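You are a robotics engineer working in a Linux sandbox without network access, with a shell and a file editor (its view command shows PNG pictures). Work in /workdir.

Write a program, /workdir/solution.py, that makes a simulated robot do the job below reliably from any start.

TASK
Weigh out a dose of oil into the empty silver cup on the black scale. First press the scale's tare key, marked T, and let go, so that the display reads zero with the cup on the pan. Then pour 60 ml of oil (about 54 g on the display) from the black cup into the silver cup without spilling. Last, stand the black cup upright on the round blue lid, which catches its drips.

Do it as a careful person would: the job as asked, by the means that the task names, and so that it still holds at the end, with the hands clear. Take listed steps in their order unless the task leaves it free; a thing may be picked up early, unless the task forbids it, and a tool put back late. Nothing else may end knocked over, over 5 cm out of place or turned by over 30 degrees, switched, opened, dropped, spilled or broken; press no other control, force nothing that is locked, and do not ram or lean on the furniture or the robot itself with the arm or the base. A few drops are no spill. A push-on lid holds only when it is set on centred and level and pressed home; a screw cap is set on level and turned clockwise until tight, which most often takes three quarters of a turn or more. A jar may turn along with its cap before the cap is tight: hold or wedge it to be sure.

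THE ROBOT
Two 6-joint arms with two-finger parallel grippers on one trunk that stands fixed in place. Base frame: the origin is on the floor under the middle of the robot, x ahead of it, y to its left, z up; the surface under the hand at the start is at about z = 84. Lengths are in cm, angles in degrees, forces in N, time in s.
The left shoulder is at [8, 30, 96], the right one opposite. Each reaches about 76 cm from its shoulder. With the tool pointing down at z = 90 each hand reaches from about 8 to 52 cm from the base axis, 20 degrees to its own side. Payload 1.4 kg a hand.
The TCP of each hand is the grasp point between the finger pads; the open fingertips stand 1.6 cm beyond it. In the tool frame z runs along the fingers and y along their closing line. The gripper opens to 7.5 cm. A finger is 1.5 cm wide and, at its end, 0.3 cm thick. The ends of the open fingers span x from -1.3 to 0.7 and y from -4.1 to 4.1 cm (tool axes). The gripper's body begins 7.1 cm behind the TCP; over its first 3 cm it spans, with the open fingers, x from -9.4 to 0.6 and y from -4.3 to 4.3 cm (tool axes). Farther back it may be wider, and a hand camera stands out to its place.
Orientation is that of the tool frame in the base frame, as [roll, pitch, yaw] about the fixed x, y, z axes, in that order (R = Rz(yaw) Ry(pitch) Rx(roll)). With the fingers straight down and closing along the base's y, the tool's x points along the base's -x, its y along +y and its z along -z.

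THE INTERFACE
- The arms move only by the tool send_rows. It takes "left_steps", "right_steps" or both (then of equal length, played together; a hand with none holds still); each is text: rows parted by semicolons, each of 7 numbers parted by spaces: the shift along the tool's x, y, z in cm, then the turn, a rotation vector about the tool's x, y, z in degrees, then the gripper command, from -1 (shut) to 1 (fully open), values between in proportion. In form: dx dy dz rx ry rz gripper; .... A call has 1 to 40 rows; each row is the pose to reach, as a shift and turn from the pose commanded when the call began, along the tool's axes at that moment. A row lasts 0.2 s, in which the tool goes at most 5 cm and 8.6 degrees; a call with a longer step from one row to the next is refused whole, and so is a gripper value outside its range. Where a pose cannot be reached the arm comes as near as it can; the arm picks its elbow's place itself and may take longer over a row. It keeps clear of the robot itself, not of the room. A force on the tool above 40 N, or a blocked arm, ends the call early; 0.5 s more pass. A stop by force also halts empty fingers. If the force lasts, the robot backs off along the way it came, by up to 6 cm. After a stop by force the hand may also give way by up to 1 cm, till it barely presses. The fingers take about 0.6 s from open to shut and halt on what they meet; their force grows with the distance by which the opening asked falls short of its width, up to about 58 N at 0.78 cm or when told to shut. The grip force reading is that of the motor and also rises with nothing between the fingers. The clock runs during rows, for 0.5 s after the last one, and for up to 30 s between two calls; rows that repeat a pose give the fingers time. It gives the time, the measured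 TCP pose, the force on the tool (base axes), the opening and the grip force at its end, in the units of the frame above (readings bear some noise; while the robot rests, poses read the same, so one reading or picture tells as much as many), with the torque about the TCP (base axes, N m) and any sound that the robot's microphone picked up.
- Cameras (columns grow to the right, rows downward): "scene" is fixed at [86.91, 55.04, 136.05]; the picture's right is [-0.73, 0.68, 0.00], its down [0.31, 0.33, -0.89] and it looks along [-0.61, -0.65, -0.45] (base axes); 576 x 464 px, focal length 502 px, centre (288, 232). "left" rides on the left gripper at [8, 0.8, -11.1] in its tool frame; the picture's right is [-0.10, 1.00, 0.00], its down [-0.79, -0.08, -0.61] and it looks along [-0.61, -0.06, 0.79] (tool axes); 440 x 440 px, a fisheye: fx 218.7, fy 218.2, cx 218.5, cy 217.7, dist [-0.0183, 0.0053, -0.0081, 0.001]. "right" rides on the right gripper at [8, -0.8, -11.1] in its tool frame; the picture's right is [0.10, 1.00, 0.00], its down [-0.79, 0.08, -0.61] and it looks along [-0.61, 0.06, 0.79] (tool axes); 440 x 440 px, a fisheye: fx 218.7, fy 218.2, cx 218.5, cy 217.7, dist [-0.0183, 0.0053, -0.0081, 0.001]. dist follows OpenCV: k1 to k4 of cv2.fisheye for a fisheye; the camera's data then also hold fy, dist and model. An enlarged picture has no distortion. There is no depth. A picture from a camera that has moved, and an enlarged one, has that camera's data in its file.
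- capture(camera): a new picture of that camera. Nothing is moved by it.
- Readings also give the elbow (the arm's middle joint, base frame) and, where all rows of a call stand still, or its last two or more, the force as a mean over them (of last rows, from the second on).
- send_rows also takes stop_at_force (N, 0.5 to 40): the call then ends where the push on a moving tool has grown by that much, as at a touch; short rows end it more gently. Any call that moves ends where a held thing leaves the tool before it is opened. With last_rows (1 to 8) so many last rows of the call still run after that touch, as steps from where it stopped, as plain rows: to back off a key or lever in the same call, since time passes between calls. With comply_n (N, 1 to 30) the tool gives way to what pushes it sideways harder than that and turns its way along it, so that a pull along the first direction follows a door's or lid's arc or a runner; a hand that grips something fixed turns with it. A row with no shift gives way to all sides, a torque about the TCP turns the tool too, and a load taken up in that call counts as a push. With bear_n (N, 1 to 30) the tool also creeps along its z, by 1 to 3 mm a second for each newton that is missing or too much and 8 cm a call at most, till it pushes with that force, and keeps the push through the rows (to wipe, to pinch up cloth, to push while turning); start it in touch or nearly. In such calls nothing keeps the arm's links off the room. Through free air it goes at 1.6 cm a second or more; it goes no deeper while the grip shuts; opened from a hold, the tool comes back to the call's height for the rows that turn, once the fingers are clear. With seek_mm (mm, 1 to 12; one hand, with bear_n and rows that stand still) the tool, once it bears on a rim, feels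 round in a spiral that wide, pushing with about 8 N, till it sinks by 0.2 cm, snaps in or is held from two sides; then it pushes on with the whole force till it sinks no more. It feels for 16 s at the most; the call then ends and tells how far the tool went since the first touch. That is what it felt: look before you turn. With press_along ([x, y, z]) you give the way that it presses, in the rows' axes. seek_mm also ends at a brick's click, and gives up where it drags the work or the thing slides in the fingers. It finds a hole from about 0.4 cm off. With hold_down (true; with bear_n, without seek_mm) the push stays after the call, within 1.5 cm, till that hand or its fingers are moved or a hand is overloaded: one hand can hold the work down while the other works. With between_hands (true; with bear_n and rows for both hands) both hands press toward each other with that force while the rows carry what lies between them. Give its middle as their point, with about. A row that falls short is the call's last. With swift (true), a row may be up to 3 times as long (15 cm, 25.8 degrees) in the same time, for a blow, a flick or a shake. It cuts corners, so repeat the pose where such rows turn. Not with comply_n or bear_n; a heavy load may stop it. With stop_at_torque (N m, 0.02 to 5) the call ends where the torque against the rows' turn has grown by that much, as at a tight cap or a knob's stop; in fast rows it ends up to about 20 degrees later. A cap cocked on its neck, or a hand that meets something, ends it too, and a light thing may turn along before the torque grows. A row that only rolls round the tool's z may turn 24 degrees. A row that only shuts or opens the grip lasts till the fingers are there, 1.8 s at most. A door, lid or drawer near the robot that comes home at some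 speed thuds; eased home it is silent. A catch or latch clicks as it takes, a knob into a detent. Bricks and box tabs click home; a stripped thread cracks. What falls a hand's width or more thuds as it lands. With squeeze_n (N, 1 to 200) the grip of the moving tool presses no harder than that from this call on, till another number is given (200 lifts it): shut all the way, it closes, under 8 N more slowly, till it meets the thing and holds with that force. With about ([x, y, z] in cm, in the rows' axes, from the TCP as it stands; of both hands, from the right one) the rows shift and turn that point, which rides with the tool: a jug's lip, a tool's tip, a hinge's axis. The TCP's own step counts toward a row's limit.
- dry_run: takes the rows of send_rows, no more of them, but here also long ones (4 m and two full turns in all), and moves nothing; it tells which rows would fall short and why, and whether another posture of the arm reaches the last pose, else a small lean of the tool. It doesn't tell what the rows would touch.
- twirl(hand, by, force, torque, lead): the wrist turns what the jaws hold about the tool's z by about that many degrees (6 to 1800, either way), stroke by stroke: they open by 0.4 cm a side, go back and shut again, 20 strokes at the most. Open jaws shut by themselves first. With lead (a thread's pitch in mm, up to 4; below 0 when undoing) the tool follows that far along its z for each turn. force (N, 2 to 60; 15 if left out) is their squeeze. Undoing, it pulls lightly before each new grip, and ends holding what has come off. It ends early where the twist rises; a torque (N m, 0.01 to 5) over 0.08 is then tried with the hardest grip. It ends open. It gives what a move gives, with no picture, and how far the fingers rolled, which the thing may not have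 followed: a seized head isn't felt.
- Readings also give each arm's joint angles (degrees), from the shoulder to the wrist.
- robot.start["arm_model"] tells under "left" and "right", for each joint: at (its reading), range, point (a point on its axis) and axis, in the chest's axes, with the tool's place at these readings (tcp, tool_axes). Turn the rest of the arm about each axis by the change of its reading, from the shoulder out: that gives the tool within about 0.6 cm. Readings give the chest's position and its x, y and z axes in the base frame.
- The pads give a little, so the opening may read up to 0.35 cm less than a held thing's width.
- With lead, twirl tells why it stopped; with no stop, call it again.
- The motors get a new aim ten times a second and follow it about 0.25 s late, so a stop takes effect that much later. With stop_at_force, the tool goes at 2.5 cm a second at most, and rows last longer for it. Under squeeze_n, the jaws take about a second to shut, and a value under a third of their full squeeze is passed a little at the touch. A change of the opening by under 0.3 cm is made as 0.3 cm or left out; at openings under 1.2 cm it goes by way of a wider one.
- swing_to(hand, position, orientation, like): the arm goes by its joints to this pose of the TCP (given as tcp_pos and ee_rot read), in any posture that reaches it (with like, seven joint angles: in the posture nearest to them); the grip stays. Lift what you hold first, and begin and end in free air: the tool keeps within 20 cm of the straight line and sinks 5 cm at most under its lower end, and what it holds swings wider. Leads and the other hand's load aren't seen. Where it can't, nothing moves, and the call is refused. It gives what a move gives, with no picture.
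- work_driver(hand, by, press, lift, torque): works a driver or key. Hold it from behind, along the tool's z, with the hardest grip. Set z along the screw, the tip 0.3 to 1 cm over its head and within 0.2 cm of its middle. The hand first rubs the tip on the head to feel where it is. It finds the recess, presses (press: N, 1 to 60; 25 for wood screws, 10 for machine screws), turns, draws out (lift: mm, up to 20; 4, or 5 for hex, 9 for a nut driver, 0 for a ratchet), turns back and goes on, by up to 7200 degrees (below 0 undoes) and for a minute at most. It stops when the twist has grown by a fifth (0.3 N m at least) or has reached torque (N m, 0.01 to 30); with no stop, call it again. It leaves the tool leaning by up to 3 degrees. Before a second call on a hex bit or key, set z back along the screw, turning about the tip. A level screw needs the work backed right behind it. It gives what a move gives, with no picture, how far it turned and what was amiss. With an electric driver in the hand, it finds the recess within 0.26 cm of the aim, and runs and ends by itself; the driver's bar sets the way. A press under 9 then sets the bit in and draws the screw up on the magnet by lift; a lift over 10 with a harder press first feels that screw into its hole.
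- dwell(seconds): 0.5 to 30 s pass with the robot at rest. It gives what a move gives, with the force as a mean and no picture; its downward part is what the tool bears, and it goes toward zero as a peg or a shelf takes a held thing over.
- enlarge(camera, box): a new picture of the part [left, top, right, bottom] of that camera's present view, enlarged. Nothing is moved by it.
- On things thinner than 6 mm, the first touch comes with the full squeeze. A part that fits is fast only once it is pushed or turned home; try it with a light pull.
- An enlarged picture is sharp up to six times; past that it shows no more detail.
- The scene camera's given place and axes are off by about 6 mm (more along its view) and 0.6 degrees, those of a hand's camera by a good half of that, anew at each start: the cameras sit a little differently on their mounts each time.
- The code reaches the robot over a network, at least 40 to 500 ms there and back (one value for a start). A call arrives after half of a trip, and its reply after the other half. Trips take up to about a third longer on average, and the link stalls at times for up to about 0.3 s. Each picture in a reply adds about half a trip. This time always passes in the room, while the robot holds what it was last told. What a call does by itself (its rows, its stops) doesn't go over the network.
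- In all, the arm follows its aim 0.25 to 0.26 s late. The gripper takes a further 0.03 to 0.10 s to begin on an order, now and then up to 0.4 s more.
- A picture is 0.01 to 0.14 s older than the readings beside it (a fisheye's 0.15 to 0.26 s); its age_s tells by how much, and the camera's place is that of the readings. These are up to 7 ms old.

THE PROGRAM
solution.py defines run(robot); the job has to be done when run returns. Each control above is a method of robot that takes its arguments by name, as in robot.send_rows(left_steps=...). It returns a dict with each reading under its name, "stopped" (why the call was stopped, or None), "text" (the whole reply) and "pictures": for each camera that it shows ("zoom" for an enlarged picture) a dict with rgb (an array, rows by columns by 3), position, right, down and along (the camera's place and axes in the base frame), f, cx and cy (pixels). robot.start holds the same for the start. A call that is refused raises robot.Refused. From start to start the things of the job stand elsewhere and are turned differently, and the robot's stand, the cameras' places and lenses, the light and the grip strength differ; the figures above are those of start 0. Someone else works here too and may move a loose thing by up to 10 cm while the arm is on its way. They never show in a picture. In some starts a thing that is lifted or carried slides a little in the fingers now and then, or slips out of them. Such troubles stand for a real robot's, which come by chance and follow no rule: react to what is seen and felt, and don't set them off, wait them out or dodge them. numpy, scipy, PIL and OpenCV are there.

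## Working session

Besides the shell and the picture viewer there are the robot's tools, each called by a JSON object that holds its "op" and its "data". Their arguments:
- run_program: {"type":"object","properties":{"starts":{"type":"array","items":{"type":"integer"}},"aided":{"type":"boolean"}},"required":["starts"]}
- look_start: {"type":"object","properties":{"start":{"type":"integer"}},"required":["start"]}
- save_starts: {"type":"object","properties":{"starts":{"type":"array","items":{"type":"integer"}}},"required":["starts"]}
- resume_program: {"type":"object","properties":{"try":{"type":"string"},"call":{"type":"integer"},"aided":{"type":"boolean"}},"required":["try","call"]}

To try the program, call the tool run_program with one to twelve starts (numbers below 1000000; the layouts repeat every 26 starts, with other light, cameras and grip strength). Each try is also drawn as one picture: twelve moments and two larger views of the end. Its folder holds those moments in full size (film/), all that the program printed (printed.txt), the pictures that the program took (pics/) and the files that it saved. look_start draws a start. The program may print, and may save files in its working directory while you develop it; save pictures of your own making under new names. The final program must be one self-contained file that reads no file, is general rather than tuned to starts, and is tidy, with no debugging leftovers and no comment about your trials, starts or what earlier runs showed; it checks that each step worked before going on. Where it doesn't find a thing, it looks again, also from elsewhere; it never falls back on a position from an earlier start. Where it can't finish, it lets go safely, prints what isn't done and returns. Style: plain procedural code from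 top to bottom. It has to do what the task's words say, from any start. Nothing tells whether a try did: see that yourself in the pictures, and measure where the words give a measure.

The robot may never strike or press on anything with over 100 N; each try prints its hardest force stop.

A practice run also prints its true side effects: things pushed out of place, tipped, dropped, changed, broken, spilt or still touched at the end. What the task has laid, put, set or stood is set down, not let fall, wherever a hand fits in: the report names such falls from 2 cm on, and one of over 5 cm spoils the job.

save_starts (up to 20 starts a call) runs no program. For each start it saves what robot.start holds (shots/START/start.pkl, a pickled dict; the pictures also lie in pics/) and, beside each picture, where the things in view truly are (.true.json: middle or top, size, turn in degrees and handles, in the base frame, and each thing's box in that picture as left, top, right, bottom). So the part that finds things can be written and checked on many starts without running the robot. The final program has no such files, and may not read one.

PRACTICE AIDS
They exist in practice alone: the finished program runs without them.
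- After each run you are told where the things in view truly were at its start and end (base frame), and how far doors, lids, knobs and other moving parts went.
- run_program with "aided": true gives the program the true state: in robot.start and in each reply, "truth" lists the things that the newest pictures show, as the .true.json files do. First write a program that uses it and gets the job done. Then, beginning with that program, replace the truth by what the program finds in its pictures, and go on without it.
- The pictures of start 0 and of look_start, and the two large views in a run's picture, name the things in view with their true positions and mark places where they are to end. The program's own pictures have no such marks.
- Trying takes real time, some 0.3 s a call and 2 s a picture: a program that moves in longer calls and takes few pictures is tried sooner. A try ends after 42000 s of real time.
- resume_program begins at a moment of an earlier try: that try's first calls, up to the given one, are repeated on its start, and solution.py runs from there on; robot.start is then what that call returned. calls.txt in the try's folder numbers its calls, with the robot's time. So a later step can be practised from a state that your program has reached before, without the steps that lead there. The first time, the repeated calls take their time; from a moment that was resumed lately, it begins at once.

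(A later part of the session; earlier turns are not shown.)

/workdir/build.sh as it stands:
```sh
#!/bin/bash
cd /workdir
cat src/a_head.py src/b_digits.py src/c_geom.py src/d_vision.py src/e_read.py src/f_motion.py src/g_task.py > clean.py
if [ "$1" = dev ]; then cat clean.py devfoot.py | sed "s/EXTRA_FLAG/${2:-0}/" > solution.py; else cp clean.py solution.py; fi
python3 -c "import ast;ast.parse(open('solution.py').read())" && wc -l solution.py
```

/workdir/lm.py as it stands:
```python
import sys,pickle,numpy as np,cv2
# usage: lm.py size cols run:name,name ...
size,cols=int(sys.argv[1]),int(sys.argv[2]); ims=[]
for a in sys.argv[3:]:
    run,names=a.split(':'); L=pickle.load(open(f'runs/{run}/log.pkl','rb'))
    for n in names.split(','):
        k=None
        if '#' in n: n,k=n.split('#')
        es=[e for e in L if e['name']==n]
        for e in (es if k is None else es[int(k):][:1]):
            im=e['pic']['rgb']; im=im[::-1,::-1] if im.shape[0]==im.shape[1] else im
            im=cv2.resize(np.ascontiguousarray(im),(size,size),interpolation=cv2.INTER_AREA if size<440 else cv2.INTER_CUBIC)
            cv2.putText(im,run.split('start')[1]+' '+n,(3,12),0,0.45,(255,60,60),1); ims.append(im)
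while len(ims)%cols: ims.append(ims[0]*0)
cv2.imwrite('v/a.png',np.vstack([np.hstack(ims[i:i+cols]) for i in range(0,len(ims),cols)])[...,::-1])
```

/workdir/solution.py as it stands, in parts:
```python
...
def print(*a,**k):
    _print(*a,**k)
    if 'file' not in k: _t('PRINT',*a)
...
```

```bash
cd /workdir; grep -n "move l\|TEXT" runs/019_start33/trace.txt | cut -c1-330; grep -c "out of reach" runs/01[3-9]*/trace.txt | grep -v ':0'; grep -h "out of reach" runs/01[5-9]*/trace.txt | cut -c1-200; python3 lm.py 340 4 019_start33:18,19,24,25
```

```text
1:   2.3 move l 34.0 30.0 106.0 | err 0.16 -0.11 -0.39 | -0.1 0.7 -0.0 | sag 0.2 -0.1 -0.4 | F 1 1 -1 | w 7.5 park_left
22:  23.4   TEXT ['heard: click']
29:  33.8 move l 34.0 30.0 106.0 | err 0.13 -0.11 -0.19 | -0.2 0.2 -0.0 | sag 0.3 -0.3 -0.5 | F 2 -2 0 | w 0.0 park_left
60:  62.3 move l 34.0 30.0 106.0 | err 0.08 -0.03 -0.16 | -0.2 0.2 0.1 | sag 0.4 -0.3 -0.6 | F 2 0 -1 | w 6.2 park_left
102: 105.8 move l 34.0 30.0 106.0 | err 0.12 0.02 -0.02 | -0.1 -0.2 0.1 | sag 0.5 -0.3 -0.5 | F 1 -0 1 | w 0.0 park_left
146: 150.8 move l 45.8 21.6 104.9 | err 1.70 0.14 0.50 | 0.2 -5.0 0.4 | sag 2.2 -0.1 -0.0 | F -5 -1 -6 | w 6.26 pour
268: 252.4   TEXT ['left hand out of reach, approached as far as the arm can: row 21 (row 21: joint 4 at its end (1 is at the shoulder); short by 0.3 cm and 2.0 degrees)']
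269: 257.3 move l 34.0 30.0 106.0 | err -0.55 -0.38 -0.86 | -0.6 2.3 -2.8 | sag 0.0 0.0 0.0 | F -0 -1 -1 | w 6.17 park_left
runs/014_start16/trace.txt:112
runs/014_start23/trace.txt:11
runs/015_start16/trace.txt:3
runs/015_start23/trace.txt:3
runs/015_start47/trace.txt:2
runs/015_start7/trace.txt:2
runs/016_start39/trace.txt:32
runs/019_start33/trace.txt:1
   2.2   TEXT ['right hand out of reach, approached as far as the arm can: row 13 (row 13: joint 4 at its end (1 is at the shoulder); short by 0.9 cm and 0.0 degrees)']
   5.4   TEXT ['right hand out of reach, approached as far as the arm can: row 2 (row 2: joint 4 at its end (1 is at the shoulder); short by 1.2 cm and 0.0 degrees)']
  35.6   TEXT ['right hand out of reach, approached as far as the arm can: row 11 (row 11: joint 4 at its end (1 is at the shoulder); short by 0.7 cm and 0.0 degrees)']
   2.2   TEXT ['right hand out of reach, approached as far as the arm can: row 13 (row 13: joint 4 at its end (1 is at the shoulder); short by 1.1 cm and 0.0 degrees)']
   5.4   TEXT ['right hand out of reach, approached as far as the arm can: row 1 (row 1: joint 4 at its end (1 is at the shoulder); short by 0.4 cm and 0.0 degrees)']
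  35.8   TEXT ['right hand out of reach, approached as far as the arm can: row 12 (row 12: joint 4 at its end (1 is at the shoulder); short by 0.7 cm and 0.0 degrees)']
   2.2   TEXT ['right hand out of reach, approached as far as the arm can: row 13 (row 13: joint 4 at its end (1 is at the shoulder); short by 0.8 cm and 0.0 degrees)']
   5.5   TEXT ['right hand out of reach, approached as far as the arm can: row 1 (row 1: joint 4 at its end (1 is at the shoulder); short by 0.4 cm and 0.0 degrees)']
   2.2   TEXT ['right hand out of reach, approached as far as the arm can: row 13 (row 13: joint 4 at its end (1 is at the shoulder); short by 0.9 cm and 0.0 degrees)']
   5.3   TEXT ['right hand out of reach, approached as far as the arm can: row 2 (row 2: joint 4 at its end (1 is at the shoulder); short by 1.3 cm and 0.0 degrees)']
  40.5   TEXT ["right hand out of reach, approached as far as the arm can: row 1 (row 1: the arm would meet the robot's body; short by 1.4 cm and 0.0 degrees)"]
  41.9   TEXT ["right hand out of reach, approached as far as the arm can: row 2 (row 2: the arm would meet the robot's body; short by 0.7 cm and 0.0 degrees)"]
  43.0   TEXT ["right hand out of reach, approached as far as the arm can: row 2 (row 2: the arm would meet the robot's body; short by 0.7 cm and 0.0 degrees)"]
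  56.9   TEXT ["right hand out of reach, approached as far as the arm can: row 1 (row 1: the arm would meet the robot's body; short by 0.8 cm and 0.0 degrees)"]
  58.2   TEXT ["right hand out of reach, approached as far as the arm can: row 2 (row 2: the arm would meet the robot's body; short by 0.7 cm and 0.0 degrees)"]
  59.3   TEXT ["right hand out of reach, approached as far as the arm can: row 2 (row 2: the arm would meet the robot's body; short by 0.7 cm and 0.0 degrees)"]
  72.0   TEXT ["right hand out of reach, approached as far as the arm can: row 1 (row 1: the arm would meet the robot's body; short by 0.5 cm and 0.0 degrees)"]
  73.2   TEXT ["right hand out of reach, approached as far as the arm can: row 2 (row 2: the arm would meet the robot's body; short by 0.6 cm and 0.0 degrees)"]
  74.4   TEXT ["right hand out of reach, approached as far as the arm can: row 2 (row 2: the arm would meet the robot's body; short by 0.7 cm and 0.0 degrees)"]
  87.2   TEXT ["right hand out of reach, approached as far as the arm can: row 1 (row 1: the arm would meet the robot's body; short by 0.8 cm and 0.0 degrees)"]
  88.5   TEXT ["right hand out of reach, approached as far as the arm can: row 2 (row 2: the arm would meet the robot's body; short by 0.7 cm and 0.0 degrees)"]
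  89.6   TEXT ["right hand out of reach, approached as far as the arm can: row 2 (row 2: the arm would meet the robot's body; short by 0.8 cm and 0.0 degrees)"]
 105.0   TEXT ["right hand out of reach, approached as far as the arm can: row 1 (row 1: the arm would meet the robot's body; short by 1.0 cm and 0.0 degrees)"]
 106.3   TEXT ["right hand out of reach, approached as far as the arm can: row 2 (row 2: the arm would meet the robot's body; short by 0.6 cm and 0.0 degrees)"]
 107.4   TEXT ["right hand out of reach, approached as far as the arm can: row 2 (row 2: the arm would meet the robot's body; short by 0.6 cm and 0.0 degrees)"]
 122.8   TEXT ["right hand out of reach, approached as far as the arm can: row 1 (row 1: the arm would meet the robot's body; short by 1.0 cm and 0.0 degrees)"]
 124.1   TEXT ["right hand out of reach, approached as far as the arm can: row 2 (row 2: the arm would meet the robot's body; short by 0.7 cm and 0.0 degrees)"]
 125.2   TEXT ["right hand out of reach, approached as far as the arm can: row 2 (row 2: the arm would meet the robot's body; short by 0.6 cm and 0.0 degrees)"]
 138.5   TEXT ["right hand out of reach, approached as far as the arm can: row 1 (row 1: the arm would meet the robot's body; short by 0.4 cm and 1.0 degrees)"]
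 139.4   TEXT ["right hand out of reach, approached as far as the arm can: row 1 (row 1: the arm would meet the robot's body; short by 0.4 cm and 1.0 degrees)"]
 140.3   TEXT ["right hand out of reach, approached as far as the arm can: row 1 (row 1: the arm would meet the robot's body; short by 0.9 cm and 0.0 degrees)"]
 141.7   TEXT ["right hand out of reach, approached as far as the arm can: row 2 (row 2: the arm would meet the robot's body; short by 0.6 cm and 0.0 degrees)"]
 142.8   TEXT ["right hand out of reach, approached as far as the arm can: row 2 (row 2: the arm would meet the robot's body; short by 0.6 cm and 0.0 degrees)"]
 155.9   TEXT ["right hand out of reach, approached as far as the arm can: row 1 (row 1: the arm would meet the robot's body; short by 0.7 cm and 0.0 degrees)"]
 157.2   TEXT ["right hand out of reach, approached as far as the arm can: row 2 (row 2: the arm would meet the robot's body; short by 0.5 cm and 0.0 degrees)"]
 158.3   TEXT ["right hand out of reach, approached as far as the arm can: row 2 (row 2: the arm would meet the robot's body; short by 0.6 cm and 0.0 degrees)"]
 171.3   TEXT ["right hand out of reach, approached as far as the arm can: row 1 (row 1: the arm would meet the robot's body; short by 1.0 cm and 0.0 degrees)"]
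 172.6   TEXT ["right hand out of reach, approached as far as the arm can: row 2 (row 2: the arm would meet the robot's body; short by 0.6 cm and 0.0 degrees)"]
 173.7   TEXT ["right hand out of reach, approached as far as the arm can: row 2 (row 2: the arm would meet the robot's body; short by 0.6 cm and 0.0 degrees)"]
 189.0   TEXT ["right hand out of reach, approached as far as the arm can: row 1 (row 1: the arm would meet the robot's body; short by 1.0 cm and 0.0 degrees)"]
 190.3   TEXT ["right hand out of reach, approached as far as the arm can: row 2 (row 2: the arm would meet the robot's body; short by 0.6 cm and 0.0 degrees)"]
 191.4   TEXT ["right hand out of reach, approached as far as the arm can: row 2 (row 2: the arm would meet the robot's body; short by 0.7 cm and 0.0 degrees)"]
 252.4   TEXT ['left hand out of reach, approached as far as the arm can: row 21 (row 21: joint 4 at its end (1 is at the shoulder); short by 0.3 cm and 2.0 degrees)']
```

View /workdir/v/a.png

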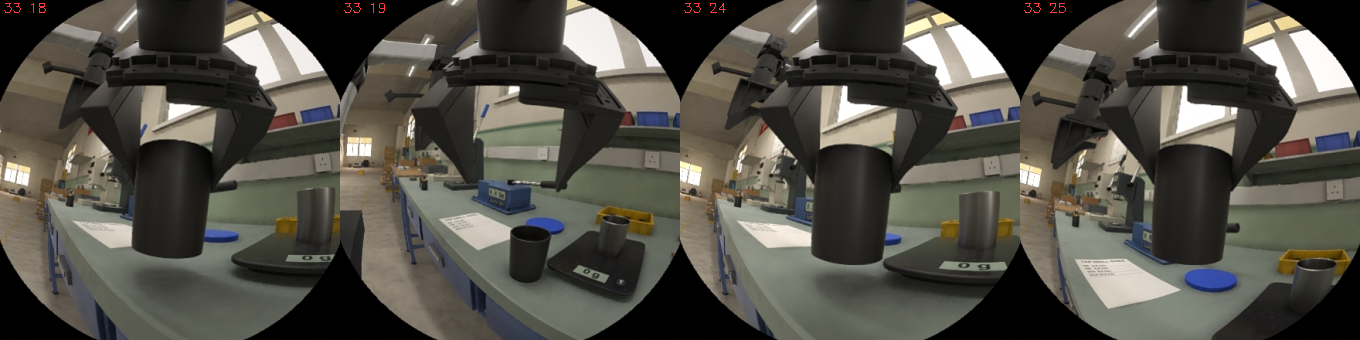

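```bash
cd /workdir; grep -h "move l.* pour$" runs/01[5-9]*/trace.txt | cut -c1-130; ./build.sh; grep -n -i "truth\|open(\|pickle\|debug\|trial\|start " solution.py; python3 -c "
import re;s=open('solution.py').read()
for m in re.finditer(r'([^\n]*)\n\ndef (\w+)',s):
    if m.group(1): print(m.group(1)[:30],m.group(2))"; python3 -c "
import random;random.seed(5)
print([26*random.randint(40,30000)+l for l in (13,15,7,21,23,0,3,5,10,16,19,24)])
print([26*random.randint(40,30000)+l for l in (1,2,4,6,8,9,11,12,14,17,18,20,22,25)])"
```

```text
  92.1 move l 40.7 16.7 104.4 | err -0.27 0.22 0.14 | 0.2 -0.2 0.7 | sag -0.1 0.2 -0.3 | F -3 1 -2 | w 6.14 pour
 208.3 move l 35.7 13.7 106.4 | err -0.15 0.35 0.05 | 0.7 0.3 1.0 | sag 0.0 0.2 -0.3 | F -3 1 -3 | w 6.12 pour
 188.4 move l 40.3 16.6 104.1 | err -0.29 0.31 0.15 | 0.8 -0.1 0.7 | sag -0.1 0.1 -0.4 | F -3 1 -2 | w 6.19 pour
 368.4 move l 45.3 19.6 102.1 | err -0.39 0.08 0.30 | 0.4 -0.3 0.7 | sag -0.1 -0.3 -0.3 | F -5 1 -3 | w 6.15 pour
 120.2 move l 41.6 18.8 106.5 | err -0.05 0.22 0.03 | 0.4 -0.3 1.0 | sag -0.2 0.3 -0.3 | F 1 0 1 | w 6.08 pour
 240.8 move l 46.6 21.8 104.5 | err 0.50 0.33 0.28 | 0.4 -2.3 1.1 | sag 0.6 0.3 -0.2 | F -6 -0 -4 | w 6.08 pour
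  83.5 move l 45.8 22.2 104.4 | err 0.92 0.14 0.39 | 0.1 -3.4 0.6 | sag 1.3 0.1 -0.1 | F -6 -2 -4 | w 6.16 pour
 194.1 move l 40.8 19.2 106.4 | err -1.21 0.38 0.07 | 0.7 2.3 1.0 | sag 0.0 0.3 -0.4 | F -4 1 -3 | w 6.16 pour
  64.5 move l 41.4 22.2 104.6 | err -0.23 0.18 0.24 | 0.7 -0.5 0.9 | sag 0.0 0.2 -0.4 | F -3 1 -2 | w 6.18 pour
  68.4 move l 41.0 16.6 105.0 | err -0.15 0.16 -0.01 | 0.3 -0.3 0.7 | sag -0.2 0.3 -0.6 | F -3 0 -2 | w 6.29 pour
  73.2 move l 41.0 11.2 104.1 | err -0.40 0.36 0.28 | 0.3 -0.4 1.1 | sag -0.3 0.3 -0.4 | F -3 2 -2 | w 6.16 pour
  68.1 move l 46.1 17.0 104.5 | err -0.13 0.25 0.20 | 0.6 -0.6 0.5 | sag -0.1 0.3 -0.3 | F -5 1 -3 | w 6.14 pour
  78.7 move l 46.4 22.0 105.1 | err 1.03 0.06 0.22 | -0.1 -3.7 0.4 | sag 1.0 0.2 -0.2 | F -5 -0 -4 | w 6.23 pour
  78.4 move l 35.7 11.2 103.1 | err -0.23 0.32 0.06 | 0.3 -0.2 1.0 | sag -0.1 0.3 -0.5 | F 0 0 -1 | w 6.17 pour
  72.0 move l 35.3 21.4 105.3 | err -0.16 0.16 0.11 | 0.6 -0.4 0.4 | sag -0.0 0.2 -0.7 | F -1 0 -1 | w 6.19 pour
 150.8 move l 45.8 21.6 104.9 | err 1.70 0.14 0.50 | 0.2 -5.0 0.4 | sag 2.2 -0.1 -0.0 | F -5 -1 -6 | w 6.26 pour
  69.2 move l 45.2 20.9 104.1 | err -0.12 0.35 0.12 | 0.6 -0.1 0.5 | sag -0.2 0.1 -0.3 | F -2 -0 -1 | w 6.22 pour
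  87.7 move l 45.3 17.1 105.3 | err -0.26 0.19 0.23 | 0.3 -1.0 0.5 | sag -0.1 0.4 -0.4 | F -4 1 -4 | w 6.25 pour
  69.8 move l 36.0 10.9 103.5 | err -0.18 0.31 0.15 | 0.1 -0.2 1.0 | sag -0.1 0.5 -0.4 | F -1 1 -2 | w 6.22 pour
827 solution.py
546:    """Near a thing station by station, looking at it from each. Start over if it has moved."""
# ---------------------------- turn
# ---------------------------- project
# ---------------------------- pose
# ---------------------------- look
# ---------------------------- over_key
# ---------------------------- before_cup
# ---------------------------- pour_pose
# ---------------------------- over_lid
# ---------------------------- carry_out
[531739, 218675, 633003, 306509, 678519, 589264, 717967, 631389, 556540, 452624, 25759, 717000]
[397723, 662118, 213204, 553936, 45222, 768569, 134665, 97486, 317786, 400677, 740940, 211114, 325438, 464307]
```

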